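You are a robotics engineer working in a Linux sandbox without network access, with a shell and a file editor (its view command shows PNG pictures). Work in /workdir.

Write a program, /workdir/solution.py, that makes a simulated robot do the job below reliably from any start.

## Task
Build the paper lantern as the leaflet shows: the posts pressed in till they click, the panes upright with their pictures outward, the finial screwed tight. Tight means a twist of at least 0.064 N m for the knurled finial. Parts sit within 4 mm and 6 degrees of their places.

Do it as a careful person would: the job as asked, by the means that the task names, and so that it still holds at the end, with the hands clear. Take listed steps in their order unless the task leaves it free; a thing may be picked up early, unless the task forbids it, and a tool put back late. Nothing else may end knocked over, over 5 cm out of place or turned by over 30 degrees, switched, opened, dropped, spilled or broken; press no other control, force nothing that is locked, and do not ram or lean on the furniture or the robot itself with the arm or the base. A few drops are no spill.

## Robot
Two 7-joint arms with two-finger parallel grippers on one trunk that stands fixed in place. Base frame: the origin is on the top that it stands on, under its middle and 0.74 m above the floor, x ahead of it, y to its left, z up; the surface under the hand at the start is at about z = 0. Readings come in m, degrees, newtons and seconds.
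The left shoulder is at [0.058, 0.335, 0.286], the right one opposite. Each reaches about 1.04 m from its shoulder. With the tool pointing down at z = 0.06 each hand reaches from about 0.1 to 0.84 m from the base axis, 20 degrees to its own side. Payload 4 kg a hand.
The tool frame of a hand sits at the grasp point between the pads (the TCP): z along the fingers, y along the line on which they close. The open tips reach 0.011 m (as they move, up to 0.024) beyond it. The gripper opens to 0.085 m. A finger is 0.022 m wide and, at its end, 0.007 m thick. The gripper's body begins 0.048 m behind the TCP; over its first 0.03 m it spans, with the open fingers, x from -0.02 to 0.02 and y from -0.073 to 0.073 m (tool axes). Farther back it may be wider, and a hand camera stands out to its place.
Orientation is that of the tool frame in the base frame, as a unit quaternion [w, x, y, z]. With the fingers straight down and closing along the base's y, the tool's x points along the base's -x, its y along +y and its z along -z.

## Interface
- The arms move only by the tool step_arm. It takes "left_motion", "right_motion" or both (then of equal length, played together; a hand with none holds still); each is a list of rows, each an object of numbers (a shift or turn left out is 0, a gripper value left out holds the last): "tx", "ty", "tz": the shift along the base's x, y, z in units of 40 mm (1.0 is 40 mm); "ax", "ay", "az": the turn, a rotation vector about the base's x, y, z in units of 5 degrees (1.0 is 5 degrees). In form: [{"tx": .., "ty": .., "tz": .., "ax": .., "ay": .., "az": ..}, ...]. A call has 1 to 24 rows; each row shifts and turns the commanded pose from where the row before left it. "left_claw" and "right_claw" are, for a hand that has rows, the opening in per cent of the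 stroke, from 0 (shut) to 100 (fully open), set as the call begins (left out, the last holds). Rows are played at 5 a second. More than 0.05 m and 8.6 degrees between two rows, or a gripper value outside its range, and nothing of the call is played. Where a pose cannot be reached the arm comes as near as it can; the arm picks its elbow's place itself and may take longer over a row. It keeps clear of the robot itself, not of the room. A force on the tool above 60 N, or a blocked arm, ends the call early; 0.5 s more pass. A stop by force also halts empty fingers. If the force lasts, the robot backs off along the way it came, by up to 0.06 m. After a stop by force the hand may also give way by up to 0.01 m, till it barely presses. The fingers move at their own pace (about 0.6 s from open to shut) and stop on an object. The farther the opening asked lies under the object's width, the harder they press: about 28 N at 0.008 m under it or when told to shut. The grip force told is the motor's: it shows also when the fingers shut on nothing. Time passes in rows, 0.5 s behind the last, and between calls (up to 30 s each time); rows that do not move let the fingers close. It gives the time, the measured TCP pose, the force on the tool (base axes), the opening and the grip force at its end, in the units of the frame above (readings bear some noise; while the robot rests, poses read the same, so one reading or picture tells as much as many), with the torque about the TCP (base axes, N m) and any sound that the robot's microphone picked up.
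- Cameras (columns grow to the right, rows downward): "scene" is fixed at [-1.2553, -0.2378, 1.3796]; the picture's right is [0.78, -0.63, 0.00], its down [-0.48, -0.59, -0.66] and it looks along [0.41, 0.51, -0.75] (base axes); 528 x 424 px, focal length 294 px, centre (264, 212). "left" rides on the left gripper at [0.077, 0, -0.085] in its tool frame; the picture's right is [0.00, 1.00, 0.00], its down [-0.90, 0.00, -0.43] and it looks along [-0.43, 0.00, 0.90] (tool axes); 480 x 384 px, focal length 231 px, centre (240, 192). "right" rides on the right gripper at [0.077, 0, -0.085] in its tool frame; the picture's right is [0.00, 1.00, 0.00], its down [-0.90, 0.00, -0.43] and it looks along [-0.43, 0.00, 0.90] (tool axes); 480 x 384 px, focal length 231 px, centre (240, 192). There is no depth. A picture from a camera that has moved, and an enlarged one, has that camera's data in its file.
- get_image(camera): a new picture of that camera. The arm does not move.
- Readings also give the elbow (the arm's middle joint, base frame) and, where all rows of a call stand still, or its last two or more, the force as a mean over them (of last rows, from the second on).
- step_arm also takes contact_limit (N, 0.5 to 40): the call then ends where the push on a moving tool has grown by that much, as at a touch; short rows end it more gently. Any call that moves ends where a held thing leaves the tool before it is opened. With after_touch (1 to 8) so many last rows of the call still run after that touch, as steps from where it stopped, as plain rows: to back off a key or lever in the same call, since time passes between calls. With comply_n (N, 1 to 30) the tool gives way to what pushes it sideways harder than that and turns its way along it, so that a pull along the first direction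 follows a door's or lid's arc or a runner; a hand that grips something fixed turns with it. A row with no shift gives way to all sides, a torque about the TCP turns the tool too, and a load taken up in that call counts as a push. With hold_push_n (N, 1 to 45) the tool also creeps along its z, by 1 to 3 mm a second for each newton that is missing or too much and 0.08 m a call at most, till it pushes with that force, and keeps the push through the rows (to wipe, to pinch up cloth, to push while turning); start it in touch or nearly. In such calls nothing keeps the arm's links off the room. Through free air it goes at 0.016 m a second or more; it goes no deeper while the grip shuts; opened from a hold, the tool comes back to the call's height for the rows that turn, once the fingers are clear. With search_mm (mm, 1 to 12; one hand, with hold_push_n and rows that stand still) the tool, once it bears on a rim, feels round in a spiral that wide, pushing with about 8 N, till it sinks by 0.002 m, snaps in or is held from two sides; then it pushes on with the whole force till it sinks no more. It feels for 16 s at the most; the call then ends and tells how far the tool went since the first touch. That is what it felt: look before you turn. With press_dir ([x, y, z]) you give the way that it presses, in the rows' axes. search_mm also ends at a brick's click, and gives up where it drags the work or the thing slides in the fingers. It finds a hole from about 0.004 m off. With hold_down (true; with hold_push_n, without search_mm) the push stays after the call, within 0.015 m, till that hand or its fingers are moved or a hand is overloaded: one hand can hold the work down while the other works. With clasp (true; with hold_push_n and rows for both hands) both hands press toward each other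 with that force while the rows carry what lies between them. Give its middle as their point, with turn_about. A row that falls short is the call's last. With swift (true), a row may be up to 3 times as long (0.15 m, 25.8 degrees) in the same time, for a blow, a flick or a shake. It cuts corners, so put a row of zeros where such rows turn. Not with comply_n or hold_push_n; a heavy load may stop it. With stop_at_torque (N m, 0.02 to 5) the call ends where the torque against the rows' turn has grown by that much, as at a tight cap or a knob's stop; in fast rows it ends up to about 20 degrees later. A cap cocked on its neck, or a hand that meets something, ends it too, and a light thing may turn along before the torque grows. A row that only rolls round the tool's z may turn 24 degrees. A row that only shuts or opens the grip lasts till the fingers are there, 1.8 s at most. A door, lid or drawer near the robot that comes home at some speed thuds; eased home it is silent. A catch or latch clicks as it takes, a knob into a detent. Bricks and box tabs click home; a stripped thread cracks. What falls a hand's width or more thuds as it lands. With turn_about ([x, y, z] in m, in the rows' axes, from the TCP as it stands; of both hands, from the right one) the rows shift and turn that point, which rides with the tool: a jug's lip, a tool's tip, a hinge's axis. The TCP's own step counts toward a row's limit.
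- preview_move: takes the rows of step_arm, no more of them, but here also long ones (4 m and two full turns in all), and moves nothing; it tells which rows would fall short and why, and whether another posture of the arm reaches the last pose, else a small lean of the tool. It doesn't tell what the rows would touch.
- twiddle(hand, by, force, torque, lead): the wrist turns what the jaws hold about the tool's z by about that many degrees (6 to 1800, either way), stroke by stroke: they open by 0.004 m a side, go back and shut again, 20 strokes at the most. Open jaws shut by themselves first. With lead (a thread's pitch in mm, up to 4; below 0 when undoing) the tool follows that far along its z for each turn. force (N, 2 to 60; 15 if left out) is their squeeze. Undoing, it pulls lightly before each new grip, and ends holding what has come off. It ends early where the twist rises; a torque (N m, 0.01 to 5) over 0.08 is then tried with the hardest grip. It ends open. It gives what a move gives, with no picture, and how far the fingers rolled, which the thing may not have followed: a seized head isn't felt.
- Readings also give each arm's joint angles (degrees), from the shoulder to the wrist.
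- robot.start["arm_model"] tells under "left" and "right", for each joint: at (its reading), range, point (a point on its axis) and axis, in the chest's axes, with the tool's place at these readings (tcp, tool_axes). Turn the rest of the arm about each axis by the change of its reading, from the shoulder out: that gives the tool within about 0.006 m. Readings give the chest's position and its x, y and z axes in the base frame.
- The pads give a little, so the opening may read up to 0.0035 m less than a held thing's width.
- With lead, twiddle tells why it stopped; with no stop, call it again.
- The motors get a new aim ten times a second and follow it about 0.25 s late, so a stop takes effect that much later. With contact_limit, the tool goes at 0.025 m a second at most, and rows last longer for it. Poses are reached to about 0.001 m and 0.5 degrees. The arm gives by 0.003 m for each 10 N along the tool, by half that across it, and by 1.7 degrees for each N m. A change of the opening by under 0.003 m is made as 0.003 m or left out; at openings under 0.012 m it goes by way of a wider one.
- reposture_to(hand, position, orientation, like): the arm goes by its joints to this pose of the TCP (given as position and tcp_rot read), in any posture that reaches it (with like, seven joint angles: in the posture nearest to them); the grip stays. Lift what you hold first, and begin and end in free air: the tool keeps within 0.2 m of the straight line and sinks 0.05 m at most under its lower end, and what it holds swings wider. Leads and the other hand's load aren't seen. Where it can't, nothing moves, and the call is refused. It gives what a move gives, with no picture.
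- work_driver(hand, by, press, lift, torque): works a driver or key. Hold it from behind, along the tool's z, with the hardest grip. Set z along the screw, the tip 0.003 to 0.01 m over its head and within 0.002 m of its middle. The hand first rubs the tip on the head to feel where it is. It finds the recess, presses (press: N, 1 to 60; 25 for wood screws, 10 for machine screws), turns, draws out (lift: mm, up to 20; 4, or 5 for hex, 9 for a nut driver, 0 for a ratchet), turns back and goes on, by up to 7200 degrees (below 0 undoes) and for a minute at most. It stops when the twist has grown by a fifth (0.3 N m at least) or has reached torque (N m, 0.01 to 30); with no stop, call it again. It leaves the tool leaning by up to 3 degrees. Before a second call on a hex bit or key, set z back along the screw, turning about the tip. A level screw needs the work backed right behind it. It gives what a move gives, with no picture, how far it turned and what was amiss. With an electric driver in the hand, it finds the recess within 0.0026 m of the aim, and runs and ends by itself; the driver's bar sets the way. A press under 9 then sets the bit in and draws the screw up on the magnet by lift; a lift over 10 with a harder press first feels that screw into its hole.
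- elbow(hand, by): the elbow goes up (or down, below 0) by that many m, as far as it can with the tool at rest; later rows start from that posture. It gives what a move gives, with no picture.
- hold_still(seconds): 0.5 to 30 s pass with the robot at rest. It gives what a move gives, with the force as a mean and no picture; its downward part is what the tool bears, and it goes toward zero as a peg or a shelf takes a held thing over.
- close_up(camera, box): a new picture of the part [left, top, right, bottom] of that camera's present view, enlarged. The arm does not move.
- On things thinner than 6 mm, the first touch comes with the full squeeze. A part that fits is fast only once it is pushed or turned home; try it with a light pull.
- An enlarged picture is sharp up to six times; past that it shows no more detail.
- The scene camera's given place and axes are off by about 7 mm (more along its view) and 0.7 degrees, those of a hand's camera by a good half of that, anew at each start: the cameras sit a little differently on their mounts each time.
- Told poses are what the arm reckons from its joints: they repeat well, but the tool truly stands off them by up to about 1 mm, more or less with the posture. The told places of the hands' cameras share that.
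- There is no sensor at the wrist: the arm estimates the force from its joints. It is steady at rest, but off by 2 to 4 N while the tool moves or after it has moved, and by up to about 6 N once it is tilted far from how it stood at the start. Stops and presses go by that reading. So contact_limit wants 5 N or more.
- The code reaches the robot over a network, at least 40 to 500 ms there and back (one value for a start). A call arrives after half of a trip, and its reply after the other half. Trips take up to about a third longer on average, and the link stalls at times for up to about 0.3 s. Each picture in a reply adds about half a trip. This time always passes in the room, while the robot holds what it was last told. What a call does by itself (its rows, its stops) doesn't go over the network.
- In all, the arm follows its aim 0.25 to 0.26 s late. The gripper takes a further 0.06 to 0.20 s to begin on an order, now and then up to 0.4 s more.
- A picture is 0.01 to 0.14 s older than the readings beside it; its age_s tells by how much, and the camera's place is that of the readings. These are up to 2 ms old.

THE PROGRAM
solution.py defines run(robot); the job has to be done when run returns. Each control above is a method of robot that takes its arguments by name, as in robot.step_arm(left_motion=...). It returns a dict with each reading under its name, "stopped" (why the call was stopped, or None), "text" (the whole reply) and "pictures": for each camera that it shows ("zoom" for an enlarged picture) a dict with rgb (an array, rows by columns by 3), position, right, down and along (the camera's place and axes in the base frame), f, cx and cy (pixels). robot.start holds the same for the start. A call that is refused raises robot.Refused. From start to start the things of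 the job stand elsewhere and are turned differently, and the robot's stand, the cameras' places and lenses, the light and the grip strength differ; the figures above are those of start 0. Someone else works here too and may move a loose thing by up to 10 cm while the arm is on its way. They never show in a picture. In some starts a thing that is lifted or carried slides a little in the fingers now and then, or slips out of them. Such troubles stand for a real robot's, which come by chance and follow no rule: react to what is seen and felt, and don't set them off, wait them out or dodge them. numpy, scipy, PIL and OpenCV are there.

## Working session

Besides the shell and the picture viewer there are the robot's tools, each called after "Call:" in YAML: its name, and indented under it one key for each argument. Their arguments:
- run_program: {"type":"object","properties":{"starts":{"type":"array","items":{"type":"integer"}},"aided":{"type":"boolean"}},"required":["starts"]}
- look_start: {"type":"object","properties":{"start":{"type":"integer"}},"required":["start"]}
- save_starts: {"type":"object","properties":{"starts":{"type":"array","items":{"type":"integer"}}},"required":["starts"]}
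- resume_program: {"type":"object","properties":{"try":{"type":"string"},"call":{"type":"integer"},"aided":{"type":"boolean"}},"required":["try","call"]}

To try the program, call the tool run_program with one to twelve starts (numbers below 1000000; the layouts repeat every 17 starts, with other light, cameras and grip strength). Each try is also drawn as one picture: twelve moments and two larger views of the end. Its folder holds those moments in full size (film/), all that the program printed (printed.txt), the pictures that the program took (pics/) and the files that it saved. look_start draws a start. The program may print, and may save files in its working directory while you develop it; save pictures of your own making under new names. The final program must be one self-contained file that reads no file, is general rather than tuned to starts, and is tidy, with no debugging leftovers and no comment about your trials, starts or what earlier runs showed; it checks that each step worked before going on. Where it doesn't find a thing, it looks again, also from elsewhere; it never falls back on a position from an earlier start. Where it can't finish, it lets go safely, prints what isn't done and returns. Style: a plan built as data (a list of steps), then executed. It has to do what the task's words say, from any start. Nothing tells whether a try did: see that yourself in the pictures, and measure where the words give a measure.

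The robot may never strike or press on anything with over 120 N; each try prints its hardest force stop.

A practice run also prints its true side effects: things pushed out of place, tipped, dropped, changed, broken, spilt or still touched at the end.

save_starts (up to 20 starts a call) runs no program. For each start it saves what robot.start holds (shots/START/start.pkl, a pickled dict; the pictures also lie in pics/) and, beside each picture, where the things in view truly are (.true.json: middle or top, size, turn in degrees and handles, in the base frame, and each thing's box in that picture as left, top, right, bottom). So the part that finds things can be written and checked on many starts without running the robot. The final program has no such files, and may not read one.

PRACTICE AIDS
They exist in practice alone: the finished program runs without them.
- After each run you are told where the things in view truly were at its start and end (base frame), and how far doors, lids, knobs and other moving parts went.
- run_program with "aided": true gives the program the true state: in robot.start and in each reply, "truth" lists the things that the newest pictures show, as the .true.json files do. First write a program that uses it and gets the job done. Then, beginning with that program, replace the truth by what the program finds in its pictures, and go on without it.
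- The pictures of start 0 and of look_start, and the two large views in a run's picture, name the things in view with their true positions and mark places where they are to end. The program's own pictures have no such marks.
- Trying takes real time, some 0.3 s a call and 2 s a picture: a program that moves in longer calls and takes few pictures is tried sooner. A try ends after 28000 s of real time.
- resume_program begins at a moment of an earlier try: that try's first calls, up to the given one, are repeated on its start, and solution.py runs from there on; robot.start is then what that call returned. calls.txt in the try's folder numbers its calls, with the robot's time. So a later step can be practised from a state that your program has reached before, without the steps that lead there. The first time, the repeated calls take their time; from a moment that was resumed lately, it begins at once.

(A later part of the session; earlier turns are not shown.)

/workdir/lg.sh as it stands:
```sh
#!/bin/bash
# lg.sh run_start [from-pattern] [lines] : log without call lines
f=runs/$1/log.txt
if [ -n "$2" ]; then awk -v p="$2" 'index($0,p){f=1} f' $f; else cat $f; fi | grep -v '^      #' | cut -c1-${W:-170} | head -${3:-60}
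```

```bash
cd /workdir; sed -n 318,485p src/50_job.py
```

```text
        """Slides a part that lies too close to other things, under the shut fingers."""
        for hand, tool, offset in itertools.islice(self.drag_plans(part), 0, 40, 5):
            self.park(self.rig.other(hand))
            if self.travel(hand, raised(tool, 0.05), 0.0, [tool, moved(tool, offset)]):
                hand.move(raised(tool, 0.012), step=0.02)
                hand.feel(raised(tool, -5 * MM), step=2 * MM, force=5.0)
                hand.press(7)
                hand.press(7, hand.rows([moved(hand.aim, offset)], 4 * MM))
                hand.move(raised(hand.aim, 0.06), step=0.015)
                part.pose = moved(part.pose, offset)
                self.locate(part)
                return
        raise NoGrasp(f"the {part.name} cannot be slid clear")

    def present(self, hand):
        """Holds a part between the arms: its top toward the other hand, or else its picture."""
        part, taker = hand.held, self.rig.other(hand)
        others, sight = self.bystanders(hand, part), unit(np.array([0.0, taker.side, 0.7]))
        wanted = [grasp.pose for grasp in part.steep_grasps if not grasp.price]
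        points = np.array(list(itertools.product((0.3, 0.42), (-0.1, 0.0, 0.1), (0.22, 0.28))))
        attitudes = [turn(z=taker.side * heading) @ turn(y=180 - tilt) @ turn(z=roll)
                     for heading in (45, 90) for tilt in (0, 45, 70, 90) for roll in ROUND]

        def price(tool):
            place, effort = tool @ part.pose, self.unease(hand, tool)
            if effort < math.inf and part.doubtful:
                return effort + 20 * max(0.0, 0.6 + place[:3, 0] @ sight)
            return effort + min(self.unease(taker, place @ pose) for pose in wanted)

        self.park(taker)
        tools = [shift(*point - apply(attitude @ part.pose, part.centre)) @ attitude
                 for point in points[room(points, others) > part.radius] for attitude in attitudes]
        for tool in sorted(tools, key=price)[:20]:
            back = tool @ shift(z=-HOVER)
            roomy = self.crowding([raised(tool, -0.02), back], [STROKE], others) < 1
            if roomy and self.travel(hand, tool, onward=[back]):
                return
        raise Trouble(f"the {part.name} cannot be held out")

    def hold_out(self, part):
        """Holds a part out for the other hand, and measures it there."""
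        hand = part.holder
        for _ in range(4):
            self.present(hand)
            views = [hand.look(part.extent, 1.3)] + self.watch(hand, part.extent, [(0, hand.side)])
            self.park(self.rig.other(hand))
            trial = functools.partial(self.refine, part, views, (3, 3, 3, 4, 4, 4), 12 * MM)
            if best_outcome([part, *views], slid(part.pose), trial) < GOOD_FIT:
                raise Trouble(f"the {part.name} is not seen clearly in the fingers")
            if not part.doubtful:
                return
            self.read_picture(part, views)
            hold = inverse(part.pose)
            part.grasp = min(part.passing, key=lambda grasp: np.dot(gap(grasp.pose, hold), (1, MM)))
            if part.ready:
                return
        raise Trouble(f"the picture on the {part.name} cannot be made out")

    def hand_round(self, part):
        """Takes a part by any hold that serves, so that the other hand can take a better one."""
        self.take(part, part.passing, lambda: [raised(part.world, 0.1)])
        self.hold_out(part)

    # ------------------------------------------------------------ lining it up

    def framework(self):
        """The base and the posts that stand in it."""
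        return [self.base] + [post for post in self.posts if post.carrier is self.base]

    def anchor(self):
        """The frame that the next part is fitted to, and the things that show where it is."""
        if self.roof.carrier is self.base:
            return self.roof, [self.roof]
        return self.base, self.framework()

    def find_lantern(self):
        """Finds the lantern after it has been moved."""
        before = self.base.pose
        self.locate(self.base)
        alike = [self.base.pose @ turn(z=angle) for angle in SQUARE]
        self.base.pose = min(alike, key=lambda pose: gap(before, pose)[1])

    def watch(self, hand, points, directions):
        """The other hand's view of some points, best in one of some directions."""
        observer = self.rig.other(hand)

        def worth(vantage):
            seen, heading, pose = vantage
            facing = max(math.cos(math.radians(heading - azimuth(way))) for way in directions)
            return seen + 0.6 * facing + 0.3 * (gap(observer.pose, pose)[0] < 0.02)

        vantages = self.vantages(observer, points, (0.38, 0.46), (-30, -15), [hand.held])
        for _, _, pose in sorted(vantages, key=worth, reverse=True)[:5]:
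            if gap(observer.pose, pose)[0] < 0.02 or self.travel(observer, pose, STROKE):
                return [observer.look(points, 1.2)]
        return []

    def surroundings(self, part, place):
        """The points that a picture of a part over its place should hold."""
        seat = apply(self.base.world @ place, part.corners)
        level = max(seat[:, 2].min(), min(seat[:, 2].max(), part.extent[:, 2].min() - 0.015))
        halves = np.abs(part.corners[:, :2]).max(0) / MM + 22
        rim = apply(self.base.world @ place, block(*halves, 1).corners)
        return np.vstack([part.extent, rim * [1, 1, 0] + level * UP])

    def measure(self, hand, views):
        """Fits the held part and the lantern to the views, of which the first is the hand's own.

        The part may have slid up or down in the fingers, so the fit starts from several heights.
        """
        part, (anchor, marks) = hand.held, self.anchor()
        taken = inverse(part.grasp.pose)

        def trial():
            slide = gap(part.pose, taken)[0]
            unknowns = [Unknown(self.base, (2, 2, 0.5, 0.1, 0.1, 0.7), shift(*anchor.middle))]
            unknowns += [Unknown(view, (1, 1, 1, 0.1, 0.1, 0.1), roam=2) for view in views[1:]]
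            unknowns += [Unknown(part, (3, 0.5, 3, 0.4, 3, 0.5), np.eye(4), roam=1.3)]
            support = fit(views, [part, *marks], unknowns, self.known(), 12 * MM)
            lantern = max(support[mark] for mark in marks)
            return support[part] - 2 * slide, min(support[part], lantern)

        starts = [inverse(hand.pose) @ raised(hand.pose @ taken, slide * MM)
                  for slide in (0, -8, 8, -16, -24)]
        return best_outcome([part, self.base, *views], starts, trial)[1]

    def line_up(self, hand, place, entry):
        """Brings the held part over its place, which it enters at a height, and measures both."""
        part = hand.held

        def above(height):
            return raised(self.base.world @ place, height) @ inverse(part.pose)

        top = max(thing.extent[:, 2].max() for thing in [self.base, *self.load(self.base)])
        high = max(top - place[2, 3], entry) + 0.035
        for _ in range(4):
            self.must_travel(hand, above(high))
            anchor, marks = self.anchor()
            view = hand.look(np.vstack([anchor.extent, part.extent]))
            unknown = Unknown(self.base, (3, 3, 0, 0, 0, 1.5))
            if max(fit([view], marks, [unknown], self.known(), 10 * MM).values()) > GOOD_FIT:
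                break
            unknown.set(np.zeros(6))
            self.find_lantern()
        for _ in range(3):
            if hand.feel(above(entry + 0.015), step=5 * MM, force=8.0):
                hand.move(raised(hand.aim, 0.012), step=5 * MM)
            hand.play([STILL])
            points, across = self.surroundings(part, place), hand.pose[:3, 1]
            views = [hand.look(points)] + self.watch(hand, points, [across, -across])
            if self.measure(hand, views) < GOOD_FIT:
                raise Trouble(f"the {part.name} and its place are not seen clearly")
            distance, angle = gap(hand.pose, above(entry + 0.015))
            if distance < 5 * MM and angle < 3:
                return

    def steer(self, hand, goal, tolerance):
        """Moves the held part's foot exactly to a pose."""
        hand.resync()
        tool = goal @ inverse(hand.held.pose)
        hand.move(tool, step=5 * MM)
        hand.home_in(tool, hand.held.pose[:3, 3], tolerance)

    def lower(self, hand, *goals, step=3 * MM, force=6.0):
        """Leads the held part through poses until it touches something."""
        tools = [goal @ inverse(hand.held.pose) for goal in goals]
        return hand.feel(*tools, step=step, force=force)
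```

```bash
cd /workdir; cp -r src my/src_028; cat my/x_fish.py; W=170 ./lg.sh 028_start209 'STEP pressing in post 4' 60
```

```text
# ---- practice harness: drops small parts into tight spots
_R=[None]
def _spoil(job,part,grasps,where,tilt):
    if _R[0] is None: _R[0]=np.random.default_rng(int(job.rig.robot.start['pictures']['scene']['rgb'].sum()))
    r=_R[0]
    if part.holder: job.put_away(part.holder)
    job.take(part,grasps,lambda:[raised(part.world,.15)])
    hand=part.holder
    for _ in range(60):
        P=job.base.world@where(r)@turn(z=r.uniform(0,360))@turn(y=tilt*r.uniform(.5,1))
        tool=P@inverse(part.pose)
        if job.unease(hand,tool)<math.inf and P[0,3]<.47 and job.travel(hand,tool): break
    _p('   DROP',part.name,_ps(part.world))
    hand.held=None; hand.set_opening(part.grasp.width+.02); hand.play([STILL]*8); part.forget(); hand.resync()
    job.rise(hand,.05)
def _tea(job): _spoil(job,job.tea_light,job.tea_light.grasps,lambda r:shift(*r.uniform(-.018,.018,2),.175),20)
def _fin(job): _spoil(job,job.finial,job.finial.grasps,lambda r:turn(z=90*r.integers(4))@shift(r.uniform(.085,.11),r.uniform(-.05,.05),.17),60)
_P=PLAN[:9]
for _k in range(3): _P+=[('spoil tea',_tea),PLAN[9]]
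for _k in range(4): _P+=[('spoil finial',_fin),PLAN[4]]
_PLAN+=[('spoil tea',),('spoil finial',)]
PLAN=_P
STEP pressing in post 4 t323 call 203
   grasp post right pick (274.0 -273.1 133.7|y57.6 t165.1) strain 0.00 place (257.0 -37.5 138.6|y90.4 t165.0) strain 0.00 cpu0.9
   fit047 t334 post 0.91 (270.0 -277.3 10.7|y57.8 t0.5) | post[0.4,1.1,0.1,0,-0.4,0.2] cpu0.0
   home_in [ 0.7 -0.3  0.1] -> [ 0.7 -0.3  0.1] ang 0.17
   fit048 t338 post 0.91 (270.3 -277.3 10.9|y58.3 t0.6) | post[0.1,-0.2,0.3,0,-0.1,0.5] cpu0.0
   fit049 t344 base 0.93 (301.7 1.2 1.6|y-0.0 t0.2) post 0.82  post 0.89  post 0.45  | base[-0.5,0.1,0,0,0,-0.5] cpu0.1
   meas050 t355 post 0.84 (259.2 -44.0 44.5|y90.3 t0.8) 0.84/0.76/0.81/0.66/0.67 inhand [0.2, 1.5, -1.4] [-0.4, -0.5, 0.0] base (305.9 1.8 1.6|y0.5 t0.2) views 2
   home_in [-0.7  0.8 -0.3] -> [-0.1  0.1 -0.5] ang 0.48
   TROUBLE t379 the post does not find its socket
   fit051 t382 base 0.93 (301.9 1.5 1.6|y-0.1 t0.2) post 0.80  post 0.89  post 0.56  | base[-4.0,-0.3,0,0,0,-0.5] cpu0.1
   meas052 t390 post 0.85 (256.6 -46.0 44.2|y90.0 t1.1) 0.85/0.77/0.85/0.66/0.65 inhand [-3.0, 1.2, -2.2] [-0.4, -1.5, -0.0] base (306.0 1.7 1.9|y0.5 t0.4) views 2
   meas053 t393 post 0.83 (261.4 -43.0 42.5|y90.4 t0.4) 0.78/0.79/0.83/0.65/0.68 inhand [-3.0, 1.1, -2.3] [-0.3, -1.5, 0.1] base (306.0 1.8 1.8|y0.5 t0.4) views 2
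   home_in [0.6 2.3 0. ] -> [-0.4  0.3  0. ] ang 0.36
   TROUBLE t418 the post does not find its socket
   fit054 t422 base 0.93 (301.9 1.6 1.8|y-0.0 t0.4) post 0.86  post 0.87  post 0.48  | base[-4.2,-0.2,0,0,0,-0.5] cpu0.1
   meas055 t430 post 0.91 (256.1 -45.2 43.5|y90.2 t0.7) 0.91/0.85/0.89/0.64/0.63 inhand [-5.6, 0.3, -2.3] [0.1, -2.5, -0.1] base (301.8 1.2 1.0|y0.2 t0.5) views 2
   home_in [0.5 1.9 0. ] -> [ 0.1  0.  -0.3] ang 0.13
STEP spoil tea t446 call 270
   grasp tea light right pick (254.2 -355.4 27.7|y-60.0 t150.0) strain 0.15 place (254.2 -355.4 177.7|y-60.0 t150.0) strain 0.00 cpu0.8
   fit056 t457 tea light 0.94 (252.7 -352.8 0.2|y0.0 t0.0) | tea l[2.7,-4.8,0.2,0,0,0] cpu0.0
   home_in [-0.1  0.1 -0.4] -> [-0.1  0.1 -0.4] ang 0.18
   fit057 t461 tea light 0.81 (252.2 -352.4 1.0|y0.0 t0.0) | tea l[-0.5,0.4,0.8,0,0,0] cpu0.1
   DROP tea light (297.0 -7.5 176.2|y-48.2 t12.0)
STEP setting in the tea light t472 call 287
   fit058 t488 tea light 0.16 (303.1 0.6 25.4|y0.3 t2.0) base 0.65  post 0.91  post 0.91  post 0.87  post 0.74  | base[1.0,2.2,-0.5,0.2,0.3,0.1] View[1.0,0.3,0.5,0.1,-0.1
   search base (301.7 5.4 0.0|y0.0 t0.0) 0.61
   fit059 t501 base 0.85 (302.1 1.6 -0.4|y0.3 t0.0) | base[0.5,-3.9,-0.4,0,0,0.3] cpu0.1
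   fit060 t511 tea light 0.16 (302.7 5.5 18.1|y0.3 t0.4) base 0.77  post 0.79  post 0.86  post 0.63  post 0.85  | base[1.2,0.9,-0.3,0.2,-0.2,0] View[1.6,0.1,-0.7,0.1,-0.1
   TROUBLE t511 the tea light is not seen in its place
   track061 t518 tea light 0.87 (294.4 13.8 45.5|y80.0 t151.8) [293.   5.  29.] r0.22 views 2 call 321 cpu1.7 true [([0.288, 0.012, 0.031], 145)]
   search tea light (292.7 -25.1 0.0|y0.0 t0.0) -0.29
   search tea light (273.7 -25.1 18.9|y0.0 t90.0) -0.29
   search tea light (278.9 -25.1 26.5|y180.0 t133.0) -0.29
   track062 t533 tea light 0.71 (289.1 10.1 47.8|y151.5 t150.4) [298.   8.  31.] r0.07 views 3 call 331 cpu3.0 true [([0.288, 0.012, 0.031], 145)]
   TROUBLE t533 no hand can take the tea light where it is
  > stand_aside tea light t533
   TROUBLE t533 no hand can take the tea light where it is
  > lay_aside tea light t533
   TROUBLE t533 no hand can take the tea light where it is
  > fish_out tea light t533
   TROUBLE t533 no hand can take the tea light where it is
   TROUBLE t533 no hand gets at the tea light
   fit063 t550 tea light 0.12 (303.0 0.0 21.9|y0.2 t1.7) base 0.62  post 0.87  post 0.92  post 0.88  post 0.80  | base[-0.8,0,0.6,0.1,0.1,0] View[-0.2,-0.7,0.1,-0.1,0,-0.
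   search base (302.1 1.6 0.0|y0.0 t0.0) 0.60
   fit064 t562 base 0.88 (302.3 1.8 -0.2|y0.2 t0.0) | base[0.1,0.2,-0.2,0,0,0.2] cpu0.1
   fit065 t572 tea light 0.12 (303.2 0.3 22.1|y0.2 t1.7) base 0.63  post 0.88  post 0.87  post 0.87  post 0.80  | base[-0.7,0.2,0.5,0,0.1,0] View[-0.2,-0.5,0.4,-0.1,0,-0.
   TROUBLE t572 the tea light is not seen in its place
   track066 t579 tea light 0.45 (281.8 6.7 45.0|y42.9 t126.7) [297.  10.  34.] r0.22 views 2 call 363 cpu1.8 true [([0.288, 0.012, 0.031], 145)]
   search tea light (296.7 -20.3 0.0|y0.0 t0.0) -0.29
   search tea light (277.7 -20.3 18.9|y0.0 t90.0) -0.29
   search tea light (282.8 -20.3 26.5|y180.0 t133.0) -0.29
   track067 t593 tea light 0.98 (296.2 5.1 45.0|y-146.7 t145.3) [289.  13.  29.] r0.07 views 3 call 372 cpu3.3 true [([0.288, 0.012, 0.031], 145)]
   TROUBLE t593 no hand can take the tea light where it is
  > stand_aside tea light t593
   TROUBLE t593 no hand can take the tea light where it is
  > lay_aside tea light t593
   TROUBLE t593 no hand can take the tea light where it is
  > fish_out tea light t593
   TROUBLE t593 no hand can take the tea light where it is
   TROUBLE t593 no hand gets at the tea light
```

```bash
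cd /workdir; cat tile.py; ls runs/028_start209/fits | sed -n 45,60p; python3 tile.py 028_start209:50 028_start209:55; grep -n "meas" runs/028_start209/log.txt | head -20
```

```text
import cv2,numpy as np,sys
# tile.py run:fit[:view] ... -> my/a.png (3 tiles a row)
T=[]
for a in sys.argv[1:]:
    p=a.split(':'); im=cv2.imread('runs/%s/fits/%03d.jpg'%(p[0],int(p[1]))) if len(p)>1 else cv2.imread(a)
    if im.shape[0]!=384: im=cv2.resize(im,(480,384))
    ts=[im[:,i:i+480] for i in range(0,im.shape[1],480)]
    T+=[ts[int(p[2])]] if len(p)>2 else ts
n=3 if len(T)!=4 else 2
T+=[0*T[0]]*(-len(T)%n if len(T)>n else 0)
cv2.imwrite('my/a.png',np.vstack([np.hstack(T[i:i+n]) for i in range(0,len(T),n)]))
045.jpg
046.jpg
047.jpg
048.jpg
049.jpg
050.jpg
051.jpg
052.jpg
053.jpg
054.jpg
055.jpg
056.jpg
057.jpg
058.jpg
059.jpg
060.jpg
140:   meas038 t211 post 0.88 (346.0 45.7 42.2|y90.3 t0.5) 0.87/0.88/0.70/0.70/0.66 inhand [-0.4, -0.3, -1.0] [0.5, -0.3, -0.2] base (301.0 0.6 0.5|y0.1 t0.0) views 2
168:   meas042 t260 post 0.90 (345.3 -44.9 41.7|y90.6 t0.8) 0.90/0.89/0.90/0.66/0.63 inhand [0.2, 0.2, -1.0] [-0.5, -0.7, -0.2] base (301.8 1.1 0.9|y0.3 t0.1) views 2
201:   meas046 t308 post 0.88 (256.2 45.8 43.4|y90.5 t0.8) 0.88/0.83/0.88/0.61/0.61 inhand [0.5, -0.3, -1.9] [-0.2, -0.6, 0.0] base (302.1 1.1 1.6|y0.4 t0.2) views 2
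231:   meas050 t355 post 0.84 (259.2 -44.0 44.5|y90.3 t0.8) 0.84/0.76/0.81/0.66/0.67 inhand [0.2, 1.5, -1.4] [-0.4, -0.5, 0.0] base (305.9 1.8 1.6|y0.5 t0.2) views 2
245:   meas052 t390 post 0.85 (256.6 -46.0 44.2|y90.0 t1.1) 0.85/0.77/0.85/0.66/0.65 inhand [-3.0, 1.2, -2.2] [-0.4, -1.5, -0.0] base (306.0 1.7 1.9|y0.5 t0.4) views 2
248:   meas053 t393 post 0.83 (261.4 -43.0 42.5|y90.4 t0.4) 0.78/0.79/0.83/0.65/0.68 inhand [-3.0, 1.1, -2.3] [-0.3, -1.5, 0.1] base (306.0 1.8 1.8|y0.5 t0.4) views 2
264:   meas055 t430 post 0.91 (256.1 -45.2 43.5|y90.2 t0.7) 0.91/0.85/0.89/0.64/0.63 inhand [-5.6, 0.3, -2.3] [0.1, -2.5, -0.1] base (301.8 1.2 1.0|y0.2 t0.5) views 2
270:      #266 t439.2 step r n4 {'hold_push_n': 12, 'search_mm': 3} P[255.7, -38.8, 137.1] F[-0.8, 0.0, 2.1] w18.1/39 J23,41,-60,108,40,69,-11 the right tool went since the first touch: [0.0006, -0.001, -0.0095] | stopped in row 4 (right hand): it sank and bears again, or is held from two sides; the commanded pose is now the measured one
```

```bash
cd /workdir; cat src/20_sight.py
```

```text
# ---------------------------------------------------------------- pictures

# Ranges of hue (degrees; red is 0, yellow -75), saturation and lightness (logarithmic; the
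# table's lightness is 0), after the table's own colour has corrected the camera's cast.
PAINTS = {
    "table": ((125, 160), (0.15, 0.36), (-0.8, 0.5)),
    "brown": ((-50, -8), (0.09, 0.5), (-1.8, 0.45)),
    "dark wood": ((-60, 0), (0.06, 0.8), (-3.0, 0.25)),
    "light wood": ((-88, -49), (0.18, 0.6), (-0.7, 0.9)),
    "orange": ((-60, -28), (0.38, 1.1), (-1.0, 0.7)),
    "wood": ((-85, -5), (0.08, 1.1), (-3.0, 0.9)),
    "brass": ((-105, -58), (0.16, 2.5), (-3.0, 0.9)),
    "yellow": ((-95, -60), (0.52, 2.5), (-1.5, 0.9)),
    "red": ((-22, 16), (0.42, 2.0), (-1.6, 0.3)),
    "green": ((-175, -112), (0.18, 1.5), (-1.7, 0.4)),
    "blue": ((88, 124), (0.27, 1.5), (-1.7, 0.2)),
    "white": ((-360, 360), (-1, 0.13), (0.22, 2.0)),
    "paper": ((-360, 360), (-1, 0.15), (-0.45, 2.0)),
}
PANE_PAINTS = {"house": "yellow", "moon": "blue", "tree": "green", "star": "red"}
TABLE_CHROMA = np.array([-0.19, 0.14])
CLIPPED = 249


def told_camera(picture):
    """The camera's pose as the robot reckons it: x right, y down, z along the view."""
    pose = shift(*picture["position"])
    axes = np.column_stack([picture["right"], picture["down"], picture["along"]])
    pose[:3, :3] = Rotation.from_matrix(axes).as_matrix()
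    return pose


def tint(rgb, expected):
    """Red and blue against green, and lightness, all as logarithms.

    An overexposed channel is taken to be as bright as suits the expected red and blue.
    """
    logs, ideal = np.log(rgb + 8.0), np.array([expected[0], 0.0, expected[1]], np.float32)
    clipped = rgb > CLIPPED
    clipped &= ~clipped.all(axis=-1, keepdims=True)
    logs = np.where(clipped, (logs - ideal).max(axis=-1, keepdims=True) + ideal, logs)
    red, green, blue = np.moveaxis(logs, -1, 0)
    return np.stack([red - green, blue - green, (red + green + blue) / 3], axis=-1)


def within(value, limits, softness):
    return expit((value - limits[0]) / softness) * expit((limits[1] - value) / softness)


class View(Frame):
    """A picture with the pose of its camera and the parts of the robot that are in the way."""

    def __init__(self, picture, lens, robot_parts, table_tint=None):
        super().__init__(told_camera(picture))
        self.lens, self.robot_parts = lens, robot_parts
        self.rgb = picture["rgb"].astype(np.float32)
        self.size = np.array(self.rgb.shape[1::-1])
        self.focal = picture["f"]
        self.centre = np.array([picture["cx"], picture["cy"]]) - 0.5
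        self.table_tint = self.gauge_table(table_tint)
        self.maps = {}

    @property
    def camera(self):
        return self.world @ self.lens.pose

    @property
    def eye(self):
        return self.camera[:3, 3]

    def project(self, points):
        """The pixels and the depths of points."""
        local = apply(inverse(self.camera), points)
        depth = np.maximum(local[..., 2], 1e-3)
        return local[..., :2] / depth[..., None] * self.focal + self.centre, depth

    def rays(self, pixels):
        """The directions of pixels, each of depth 1."""
        flat = (pixels - self.centre) / self.focal
        return np.concatenate([flat, np.ones_like(flat[..., :1])], axis=-1) @ self.camera[:3, :3].T

    def coarse_rays(self, step=4):
        return self.rays(np.dstack(np.meshgrid(*(np.arange(step / 2, n, step) for n in self.size))))

    def shows(self, pixels, border=0):
        return ((pixels >= border) & (pixels <= self.size - 1 - border)).all(axis=-1)

    def gauge_table(self, known):
        """The table's tint: at first the commonest bluish one nearby, later its lightness anew."""
        tints = tint(cv2.blur(self.rgb, (3, 3))[2::4, 2::4], TABLE_CHROMA).reshape(-1, 3)
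        if known is None:
            rays = self.coarse_rays().reshape(-1, 3)
            ground = self.eye + rays * self.eye[2] / np.maximum(-rays[:, 2:], 1e-6)
            ours = np.linalg.norm(ground - WORK_CENTRE, axis=1) < 0.42
            bluish = tints[ours & (tints[:, 2] > 3.6) & (tints[:, 1] > tints[:, 0] + 0.05)]
            counts, *edges = np.histogram2d(bluish[:, 0], bluish[:, 1], 60, [[-0.6, 0.6]] * 2)
            peak = np.unravel_index(cv2.GaussianBlur(counts, (3, 3), 0).argmax(), counts.shape)
            chroma = [edges[0][peak[0]] + 0.01, edges[1][peak[1]] + 0.01]
            known = np.array([*chroma, np.median(bluish[:, 2])])
        alike = tints[(np.abs(tints - known) < [0.05, 0.05, 0.6]).all(axis=1)]
        if len(alike) < 0.08 * len(tints):
            return known
        return np.array([*known[:2], np.percentile(alike[:, 2], 60)])

    def likeness(self, rgb, paint):
        """From 0 to 1, how well colours match a paint."""
        hues, saturations, lights = PAINTS[paint]
        cast, hue = self.table_tint - [*TABLE_CHROMA, 0], math.radians(np.mean(hues))
        typical = np.clip(1.7 * saturations[0], 0, None) * np.array([math.cos(hue), math.sin(hue)])
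        red, blue, light = np.moveaxis(tint(rgb, typical + cast[:2]) - cast, -1, 0)
        match = (within(np.degrees(np.arctan2(blue, red)), hues, 2.5)
                 * within(np.hypot(red, blue), saturations, 0.018) * within(light, lights, 0.05))
        glaring = self.table_tint[2] > math.log(170)
        if paint in ("white", "paper") or (paint == "light wood" and glaring):
            match = np.maximum(match, expit((rgb.min(axis=-1) - 232) / 4))
        return match

    def map(self, paint):
        if paint not in self.maps:
            smooth = cv2.GaussianBlur(self.rgb, (0, 0), 0.6)
            self.maps[paint] = self.likeness(smooth, paint).astype(np.float32)
        return self.maps[paint]

    def depth_map(self, things):
        """How far the view is free of the robot and the things, at a quarter of the size."""
        if "robot" not in self.maps:
            rays = self.coarse_rays()
            self.maps["robot"] = np.min([p.entry(self.eye, rays) for p in self.robot_parts], axis=0)
        depths = [thing.entry(self.eye, self.coarse_rays()) for thing in things]
        nearest = np.min(depths + [self.maps["robot"]], axis=0)
        return cv2.erode(np.minimum(nearest, 9.0).astype(np.float32), np.ones((2, 2), np.uint8))


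def sample(image, pixels):
    """The image between its pixels; pixels is a table of (column, row) pairs."""
    return cv2.remap(image, pixels.astype(np.float32), None, cv2.INTER_LINEAR,
                     borderMode=cv2.BORDER_REPLICATE)


def evidence(views, depths, paint, points):
    """How much a table of points shows the paint in the views, and whether any view sees them."""
    total, seen = np.zeros(points.shape[:-1]), np.zeros(points.shape[:-1])
    for view, free in zip(views, depths):
        pixels, depth = view.project(points)
        visible = view.shows(pixels) & (sample(free, (pixels - 2) / 4) > depth - 4 * MM)
        total += visible * sample(view.map(paint), pixels)
        seen += visible
    return total / np.maximum(seen, 1), np.minimum(seen, 1)


def coverage(view, points, paint, others):
    """The share of the visible points that show a paint, and the share that is visible.

    Without a paint, those points count that stand out as much paler than the rest.
    """
    pixels, depth = view.project(points)
    visible = view.shows(pixels)
    for thing in view.robot_parts + list(others):
        visible &= thing.entry(view.eye, view.rays(pixels)) > depth - 1 * MM
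    if not visible.any():
        return 0.0, 0.0
    if paint:
        return sample(view.map(paint), pixels[None, visible]).mean(), visible.mean()
    paleness = sample(view.rgb, pixels[None, visible]).min(axis=-1)
    return np.mean(paleness > 1.6 * np.percentile(paleness, 20) + 15), visible.mean()


def face_shares(thing, paint, views, others):
    """For each view the coverage of a thing's upper middle, and a weight signed by the side."""
    grid = itertools.product([0], np.linspace(-0.7, 0.7, 9), np.linspace(0.35, 0.9, 9))
    points = apply(thing.world, np.array(list(grid)) * thing.corners.max(0))
    others = [other for other in others if other is not thing]
    shares, visible = np.transpose([coverage(view, points, paint, others) for view in views])
    frontal = np.array([unit(view.eye - thing.middle) @ thing.world[:3, 0] for view in views])
    return shares, visible * (frontal ** 3 if thing.paint in PANE_PAINTS.values() else 1.0)


def search(views, thing, rest, centre, radius, others):
    """The best place, by colour, for a thing that rests in a given way; and its score up to 1.

    The thing is cut into a few level slices. Within a slice the views should agree on its
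    paint, and around it on another one, best on the table's.
    """
    body = [solid for solid in thing.solids if solid.paint == thing.paint]
    corners = apply(rest, np.vstack([solid.corners for solid in body]))
    span = np.linalg.norm(corners[:, :2], axis=1).max()
    step = float(np.clip(span / 22, 2 * MM, 8 * MM))

    def plane(half):
        count = math.ceil(half / step)
        return np.dstack(np.meshgrid(*[np.arange(-count, count + 1) * step] * 2, [0.0]))

    grid, patch = plane(radius + span) + centre * [1, 1, 0], plane(span + 5 * step)

    def cut(z, yaw):
        local = apply(inverse(turn(z=yaw) @ rest), patch + z * UP)
        return np.float32(np.min([solid.distance(local) for solid in body], axis=0) < 0.3 * step)

    low, high = corners[:, 2].min(), corners[:, 2].max()
    areas = {z: cut(z, 10).sum() for z in low + (high - low) * np.array([0.1, 0.5, 0.9])}
    depths = [view.depth_map(others) for view in views]
    bare = 0.6 if apply(rest, thing.corners)[:, 2].min() < 3 * MM else 0.0
    slices = {}
    for z in (z for z in areas if areas[z] > 0.8 * max(areas.values())):
        paint, seen = evidence(views, depths, thing.paint, grid + z * UP)
        table, _ = evidence(views, depths, "table", grid + z * UP)
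        not_table = bare * (0.7 + 0.3 * seen - table) ** 2
        slices[z] = np.float32(paint ** 2), np.float32(np.maximum(paint ** 2, not_table))
    near = np.linalg.norm(grid[..., :2] - centre[:2], axis=-1) <= radius
    period = thing.period if rest[2, 2] > 0.9 else 360.0
    best = (None, -1.0)
    for yaw in np.arange(0, period, np.clip(math.degrees(1.5 * step / span), 3, 15)):
        score = 0.0
        for z, (inner, outer) in slices.items():
            inside = cut(z, yaw)
            away = cv2.distanceTransform(np.uint8(1 - inside), cv2.DIST_L2, 3)
            around = np.float32((away > 1.5) & (away < 4.5))
            score = (score + cv2.filter2D(inner, -1, inside / inside.sum())
                     - cv2.filter2D(outer, -1, around / around.sum()))
        score = np.where(near, score / len(slices), -1.0)
        peak = np.unravel_index(score.argmax(), score.shape)
        if score[peak] > best[1]:
            best = shift(*grid[peak]) @ turn(z=yaw) @ rest, float(score[peak])
    return best


def novelty(view, things):
    """From 0 to 1, how unlike each pixel is to the rest of the surface that it should show."""
    rays = view.coarse_rays(3)
    depth = view.eye[2] / np.maximum(-rays[..., 2], 1e-6)
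    surfaces = np.zeros(depth.shape, np.float32)
    solids = [placed(solid, thing.world)
              for thing in things for solid in thing.solids + thing.marks]
    for index, solid in enumerate(solids, 1):
        entry = solid.entry(view.eye, rays)
        nearer = entry < depth
        depth[nearer] = entry[nearer]
        top = view.eye[2] + entry[nearer] * rays[nearer, 2] > solid.corners[:, 2].max() - 0.1 * MM
        surfaces[nearer] = 2 * index + top
    surfaces = cv2.resize(surfaces, tuple(view.size), interpolation=cv2.INTER_NEAREST)
    tints = tint(cv2.GaussianBlur(view.rgb, (0, 0), 0.6), (0.0, 0.0))
    result = 1 - view.map("table")
    for surface in np.unique(surfaces[surfaces > 0]):
        colours = tints[surfaces == surface]
        away = (colours - np.median(colours, axis=0)) / [0.2, 0.25, 0.6]
        result[surfaces == surface] = 1 - np.exp(-(away ** 2).sum(axis=1))
    return result


class Stray:
    """The search, near a point, for a part that may lie in any attitude on any known thing."""

    def __init__(self, views, part, centre, radius, others, allowed):
        self.part, self.chance = part, np.random.default_rng(0)
        self.step = max(radius / 55, 1.5 * MM)
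        ticks = np.arange(-radius, radius, self.step)
        axes = np.meshgrid(ticks + centre[0], ticks + centre[1], [0.0], indexing="ij")
        ground = np.stack(axes, axis=-1)
        self.origin, sky = ground[0, 0, 0], centre + 100 * UP
        depths = [np.minimum(thing.entry(sky, ground[:, :, 0] - sky), 1) for thing in others]
        self.floor = cv2.erode(sky[2] * (1 - np.min(depths, axis=0)), np.ones((3, 3)))
        grid = ground + np.arange(0, 0.2, self.step)[:, None] * UP
        free = grid[..., 2] > self.floor[..., None] - 2 * self.step
        free &= allowed(ground[:, :, 0])[..., None]
        self.volumes = self.carve(views, grid, free, others)
        self.dots = np.vstack([solid.dots(8 * MM) for solid in part.solids]) - part.centre
        self.dots = self.chance.permutation(self.dots)[:160]
        self.probes = {paint: self.probe(paint) for paint in self.volumes}

    def carve(self, views, grid, free, others):
        """For each of the part's paints, where in space all views show it as something new."""
        paints = dict.fromkeys(solid.paint for solid in self.part.solids if solid.paint)
        table = grid.reshape(len(grid), -1, 3)
        logs, count = np.zeros((len(paints), *table.shape[:2])), np.zeros(table.shape[:2])
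        for view in views:
            pixels, depth = view.project(table)
            seen = sample(view.depth_map(others), (pixels - 2) / 4) > depth - 8 * MM
            seen &= view.shows(pixels)
            new, count = novelty(view, others), count + seen
            blur = max(0.6, 1.2 * MM * view.focal / np.median(depth))
            for index, paint in enumerate(paints):
                fresh = cv2.GaussianBlur(new * view.map(paint), (0, 0), blur)
                logs[index] += seen * np.log(0.02 + sample(fresh, pixels))
        volumes = np.exp((logs + np.log(0.1) * 0.3) / (count + 0.3)) * np.minimum(count / 2, 1) ** 2
        return {paint: gaussian_filter(np.float32(volume.reshape(free.shape) * free), 0.5)
                for paint, volume in zip(paints, volumes)}

    def probe(self, paint):
        """Points within the part's solid of a paint, and points around it."""
        solid = next(solid for solid in self.part.solids if solid.paint == paint)
        middle = (solid.corners.min(0) + solid.corners.max(0)) / 2
        rim = self.chance.permutation(solid.dots(4 * MM))[:40] - middle
        outward = rim / np.abs(rim).max(axis=0)
        inside = rim - np.clip(rim * self.chance.uniform(0.2, 0.7, (len(rim), 1)), -8 * MM, 8 * MM)
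        return np.array([inside, rim + 4 * MM * outward]) + middle - self.part.centre

    def cells(self, places, turns, points):
        """Where points of the part lie in the grid, for many poses; axis first."""
        turned = (turns.as_matrix() @ points.T).transpose(1, 0, 2)
        return (turned + (places - self.origin).T[..., None]) / self.step

    def floor_at(self, cells):
        x, y = np.rint(cells[:2]).astype(int).clip(0, len(self.floor) - 1)
        return self.floor[x, y]

    def landed(self, places, turns):
        """The places raised or lowered until the part touches what is under it."""
        cells = self.cells(places, turns, self.dots)
        return places + (self.floor_at(cells) - cells[2] * self.step).max(axis=1)[:, None] * UP

    def scores(self, places, turns):
        """How well the volumes show the part in many poses; lying low counts for a little."""
        heights = places[:, 2] - self.floor_at((places - self.origin).T / self.step)
        total = -2 * heights.clip(0, 0.03)
        for paint, volume in self.volumes.items():
            probes = [self.cells(places, turns, points) for points in self.probes[paint]]
            inside, around = (map_coordinates(volume, p, order=1).mean(axis=1) for p in probes)
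            total += (inside - 0.5 * around) * (1.0 if paint == self.part.paint else 0.3)
        return total

    def score(self, pose):
        return self.scores(apply(pose, [self.part.centre]), Rotation.from_matrix([pose[:3, :3]]))[0]

    def poses(self, count):
        """The best poses that differ from each other, found by a random search."""
        part, chance, tries = self.part, self.chance, 16000
        weights = np.float64(self.volumes[part.paint]) ** 2 + 1e-12
        cells = chance.choice(weights.size, tries, p=weights.ravel() / weights.sum())
        places = self.origin + self.step * np.transpose(np.unravel_index(cells, weights.shape))
        rests = np.array(part.rests)[chance.integers(len(part.rests), size=tries // 2), :3, :3]
        yaws = Rotation.from_rotvec(chance.uniform(0, 2 * np.pi, (len(rests), 1)) * UP)
        level = (yaws * Rotation.from_matrix(rests)).as_quat()
        turns = Rotation.from_quat(np.vstack([level, chance.normal(size=level.shape)]))
        places = self.landed(places, turns)
        best = np.argsort(-self.scores(places, turns))[:300]
        places, turns = places[best], turns[best]
        scores = self.scores(places, turns)
        for width in np.geomspace(0.2, 0.02, 80):
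            spins = chance.normal(0, width, places.shape)
            spins[:, :2] *= chance.integers(2, size=(len(spins), 1))
            new_turns = Rotation.from_rotvec(spins) * turns
            steps = chance.normal(0, width * part.radius / 2, places.shape)
            new_places = self.landed(places + steps, new_turns)
            new_scores = self.scores(new_places, new_turns)
            better = (new_scores > scores)[:, None]
            places, scores = np.where(better, new_places, places), np.maximum(new_scores, scores)
            turns = Rotation.from_quat(np.where(better, new_turns.as_quat(), turns.as_quat()))
        ends = self.cells(places, turns, part.radius * np.array([UP, -UP])) * self.step
        poses = []
        while len(poses) < count and scores.max() > 0.02:
            index = scores.argmax()
            spin = turns[int(index)].as_rotvec(degrees=True)
            poses.append(shift(*places[index]) @ turn(*spin) @ shift(*-part.centre))
            scores[np.linalg.norm(ends - ends[:, [index]], axis=0).max(axis=1) < 8 * MM] = 0
        return poses


class Outline:
    """Points on a thing's outline in one view, and the edges that the picture has near them."""

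    def __init__(self, view, thing, others, reach):
        self.view, self.thing = view, thing
        self.points, self.normals, paints = self.trace(others)
        self.count = len(self.points)
        if not self.count:
            return
        self.pixels, depth = view.project(apply(thing.world, self.points))
        self.scale = view.focal / np.median(depth)
        self.stride = max(1.0, reach * self.scale / 30)
        self.half = math.ceil(reach * self.scale / self.stride) + 2
        self.strength, self.offsets = self.scan(paints)

    def trace(self, others):
        """Visible points along the outline, with their outward directions in the picture."""
        view, pose = self.view, self.thing.world
        found = []
        for solid in self.thing.solids + self.thing.marks:
            ends = solid.outline(apply(inverse(pose), view.eye))
            pixels, depth = view.project(apply(pose, ends))
            run = pixels[:, 1] - pixels[:, 0]
            lengths = np.linalg.norm(run, axis=1) * (depth.min(axis=1) > 0.02)
            spacing = max(2.5, min(lengths.sum(), 1500) / 130)
            along = np.arange(spacing / 2, lengths.sum(), spacing)
            edge = np.searchsorted(np.cumsum(lengths), along)
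            share = 1 - (np.cumsum(lengths)[edge] - along) / lengths[edge]
            points = ends[edge, 0] + share[:, None] * (ends[edge, 1] - ends[edge, 0])
            normals = unit(run[edge, ::-1] * [1, -1])
            inward = view.project(apply(pose, solid.corners.mean(0)))[0] - pixels[edge, 0]
            normals *= -np.sign((normals * inward).sum(axis=1, keepdims=True))
            found.append((points, normals, np.full(len(points), solid.paint or "")))
        points, normals, paints = map(np.concatenate, zip(*found))
        pixels, depth = view.project(apply(pose, points))
        keep = view.shows(pixels, 4)
        beside = view.rays(pixels + normals * (0.4 * MM * view.focal / depth)[:, None])
        for other in view.robot_parts + others + [self.thing]:
            keep &= other.entry(view.eye, beside) > depth - 1.5 * MM
        for solid in self.thing.solids:
            behind = solid.entry(apply(inverse(pose), view.eye), beside @ pose[:3, :3]) < np.inf
            keep &= ~(behind & (paints == solid.paint))
        return points[keep], normals[keep], paints[keep]

    def scan(self, paints):
        """Strength and exact offset of the edges across each point, step by step."""
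        steps = np.arange(-self.half - 4, self.half + 5) * self.stride
        line = self.pixels[:, None] + steps[:, None] * self.normals[:, None]
        aside = self.normals[:, None, ::-1] * [1, -1]
        image = cv2.GaussianBlur(self.view.rgb, (0, 0), 0.55 * self.stride)
        colours = np.mean([sample(image, line + k * aside) for k in (-1, 0, 1)], axis=0)
        slope = np.linalg.norm(colours[:, 2:] - colours[:, :-2], axis=-1)
        before, slope, after = slope[:, 2:-4], slope[:, 3:-3], slope[:, 4:-2]
        contrast = slope / (colours[:, 4:-4].mean(axis=-1) + 40)
        crest = slope >= np.maximum(before, after)
        strength = contrast ** 2 / (contrast ** 2 + 0.12 ** 2) * crest
        for paint in set(paints) - {""}:
            like = self.view.likeness(colours[paints == paint], paint)
            inner = np.maximum(like[:, 1:-7], like[:, 2:-6])
            outer = np.minimum(like[:, 7:-1], like[:, 8:])
            strength[paints == paint] *= (0.25 + 0.75 * inner) * (1 - 0.55 * outer)
        strength[paints == ""] *= 0.7
        strength *= self.view.shows(line[:, 4:-4], 2)
        bend = np.maximum(2 * slope - before - after, 1e-6)
        return strength, steps[4:-4] + self.stride * np.clip((after - before) / bend / 2, -0.5, 0.5)

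    def motion(self):
        """How far each point has moved outward since it was traced, in pixels."""
        pixels, _ = self.view.project(apply(self.thing.world, self.points))
        return ((pixels - self.pixels) * self.normals).sum(axis=1)

    def gain(self, motions, slack):
        """The edge strength that each of several motions would come to lie on."""
        width = math.hypot(0.8, slack * self.scale / self.stride)
        kernel = np.exp(-0.5 * (np.arange(-12, 13) / width) ** 2)
        table = np.max([k * np.roll(np.pad(self.strength, ((0, 0), (12, 12))), i - 12, axis=1)
                        for i, k in enumerate(kernel)], axis=0)
        index = np.rint(motions / self.stride).astype(int) + self.half + 12
        return table[np.arange(self.count), index.clip(0, table.shape[1] - 1)].sum(axis=1)

    def match(self, slack):
        """For each point the way to its edge, in pixels, and the trust in that edge."""
        misses = self.offsets - self.motion()[:, None]
        trust = self.strength * np.exp(-0.5 * (misses / math.hypot(0.8, slack * self.scale)) ** 2)
        best = np.arange(self.count), trust.argmax(axis=1)
        return misses[best], trust[best]


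class Unknown:
    """A frame whose pose is open by a spread (3 in mm, 3 in degrees) about a pivot.

    The first, rough search for edges ranges over roam times that spread.
    """

    def __init__(self, frame, spread, pivot=None, roam=1.0):
        self.frame, self.start, self.roam = frame, frame.pose, roam
        self.pivot = shift(*frame.pose[:3, 3]) if pivot is None else pivot
        self.spread = np.array(spread, float)
        self.set(np.zeros(6))

    def set(self, value):
        """Moves the frame; the value counts in spreads."""
        self.value, change = value, value * self.spread
        self.frame.pose = (self.pivot @ shift(*change[:3] * MM) @ turn(*change[3:])
                           @ inverse(self.pivot) @ self.start)

    def slopes(self, outlines):
        """How the outlines' points move with each of the six values."""
        def motion():
            return np.concatenate([outline.motion() for outline in outlines])
        value, now, columns = self.value, motion(), []
        for nudge in np.eye(6) * 0.01:
            self.set(value + nudge)
            columns.append((motion() - now) / 0.01 if nudge @ self.spread else 0 * now)
        self.set(value)
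        return np.column_stack(columns)


def scatter(outlines, unknown, slack):
    """Tries many values of an unknown and keeps the one that puts the outlines on most edges."""
    chance = np.random.default_rng(0)
    slopes = np.split(unknown.slopes(outlines), np.cumsum([o.count for o in outlines])[:-1])
    movers = [(outline, slope * unknown.roam) for outline, slope in zip(outlines, slopes)
              if np.abs(slope).max() * unknown.roam > 0.7]
    if not movers:
        return
    best, weight = np.zeros(6), 0.004 * sum(outline.count for outline, _ in movers)
    for width, count in ((1.1, 2500), (0.35, 600), (0.12, 300)):
        steps = np.vstack([np.zeros(6), chance.normal(0, width, (count, 6))])
        tries = best + steps * (unknown.spread > 0)
        gains = sum(o.gain(o.motion() + tries @ slope.T, slack) for o, slope in movers)
        doubt = weight * ((tries + unknown.value / unknown.roam) ** 2).sum(axis=1)
        best = tries[(gains - doubt).argmax()]
    unknown.set(unknown.value + best * unknown.roam)


def fit(views, things, unknowns, others=(), reach=6 * MM, slack=0.8 * MM):
    """Adjusts the unknowns until the things' outlines lie on the edges in the views.

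    Gives for each thing the share of its visible outline that found an edge.
    """
    def trace(span):
        everything = list(dict.fromkeys([*things, *others]))
        found = [Outline(view, thing, [t for t in everything if t is not thing], span)
                 for view in views for thing in things]
        return [outline for outline in found if outline.count >= 4]

    outlines = trace(reach)
    for unknown in unknowns if outlines else ():
        scatter(outlines, unknown, slack)
    for slacks in ((1.5 * slack, slack), (slack, slack / 2, slack / 3)):
        outlines = trace(4 * slack)
        if not outlines:
            break
        slopes = np.hstack([unknown.slopes(outlines) for unknown in unknowns])
        noise = [max(1.0, o.count / 16) * (0.1 + (0.15 * MM * o.scale) ** 2) for o in outlines]
        variance = np.repeat(noise, [o.count for o in outlines])
        for now in slacks:
            misses, trust = map(np.concatenate, zip(*(outline.match(now) for outline in outlines)))
            weighted = slopes.T * trust / variance
            values = np.concatenate([unknown.value for unknown in unknowns])
            stiffness = weighted @ slopes + np.eye(len(values))
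            values = values + np.linalg.solve(stiffness, weighted @ misses - values)
            for unknown, value in zip(unknowns, values.reshape(-1, 6)):
                unknown.set(value)
    support = {}
    for thing in things:
        trust = np.concatenate([[]] + [o.match(slack / 2)[1] for o in outlines if o.thing is thing])
        support[thing] = float((trust > 0.2).sum() / (len(trust) + 6))
    return support
```

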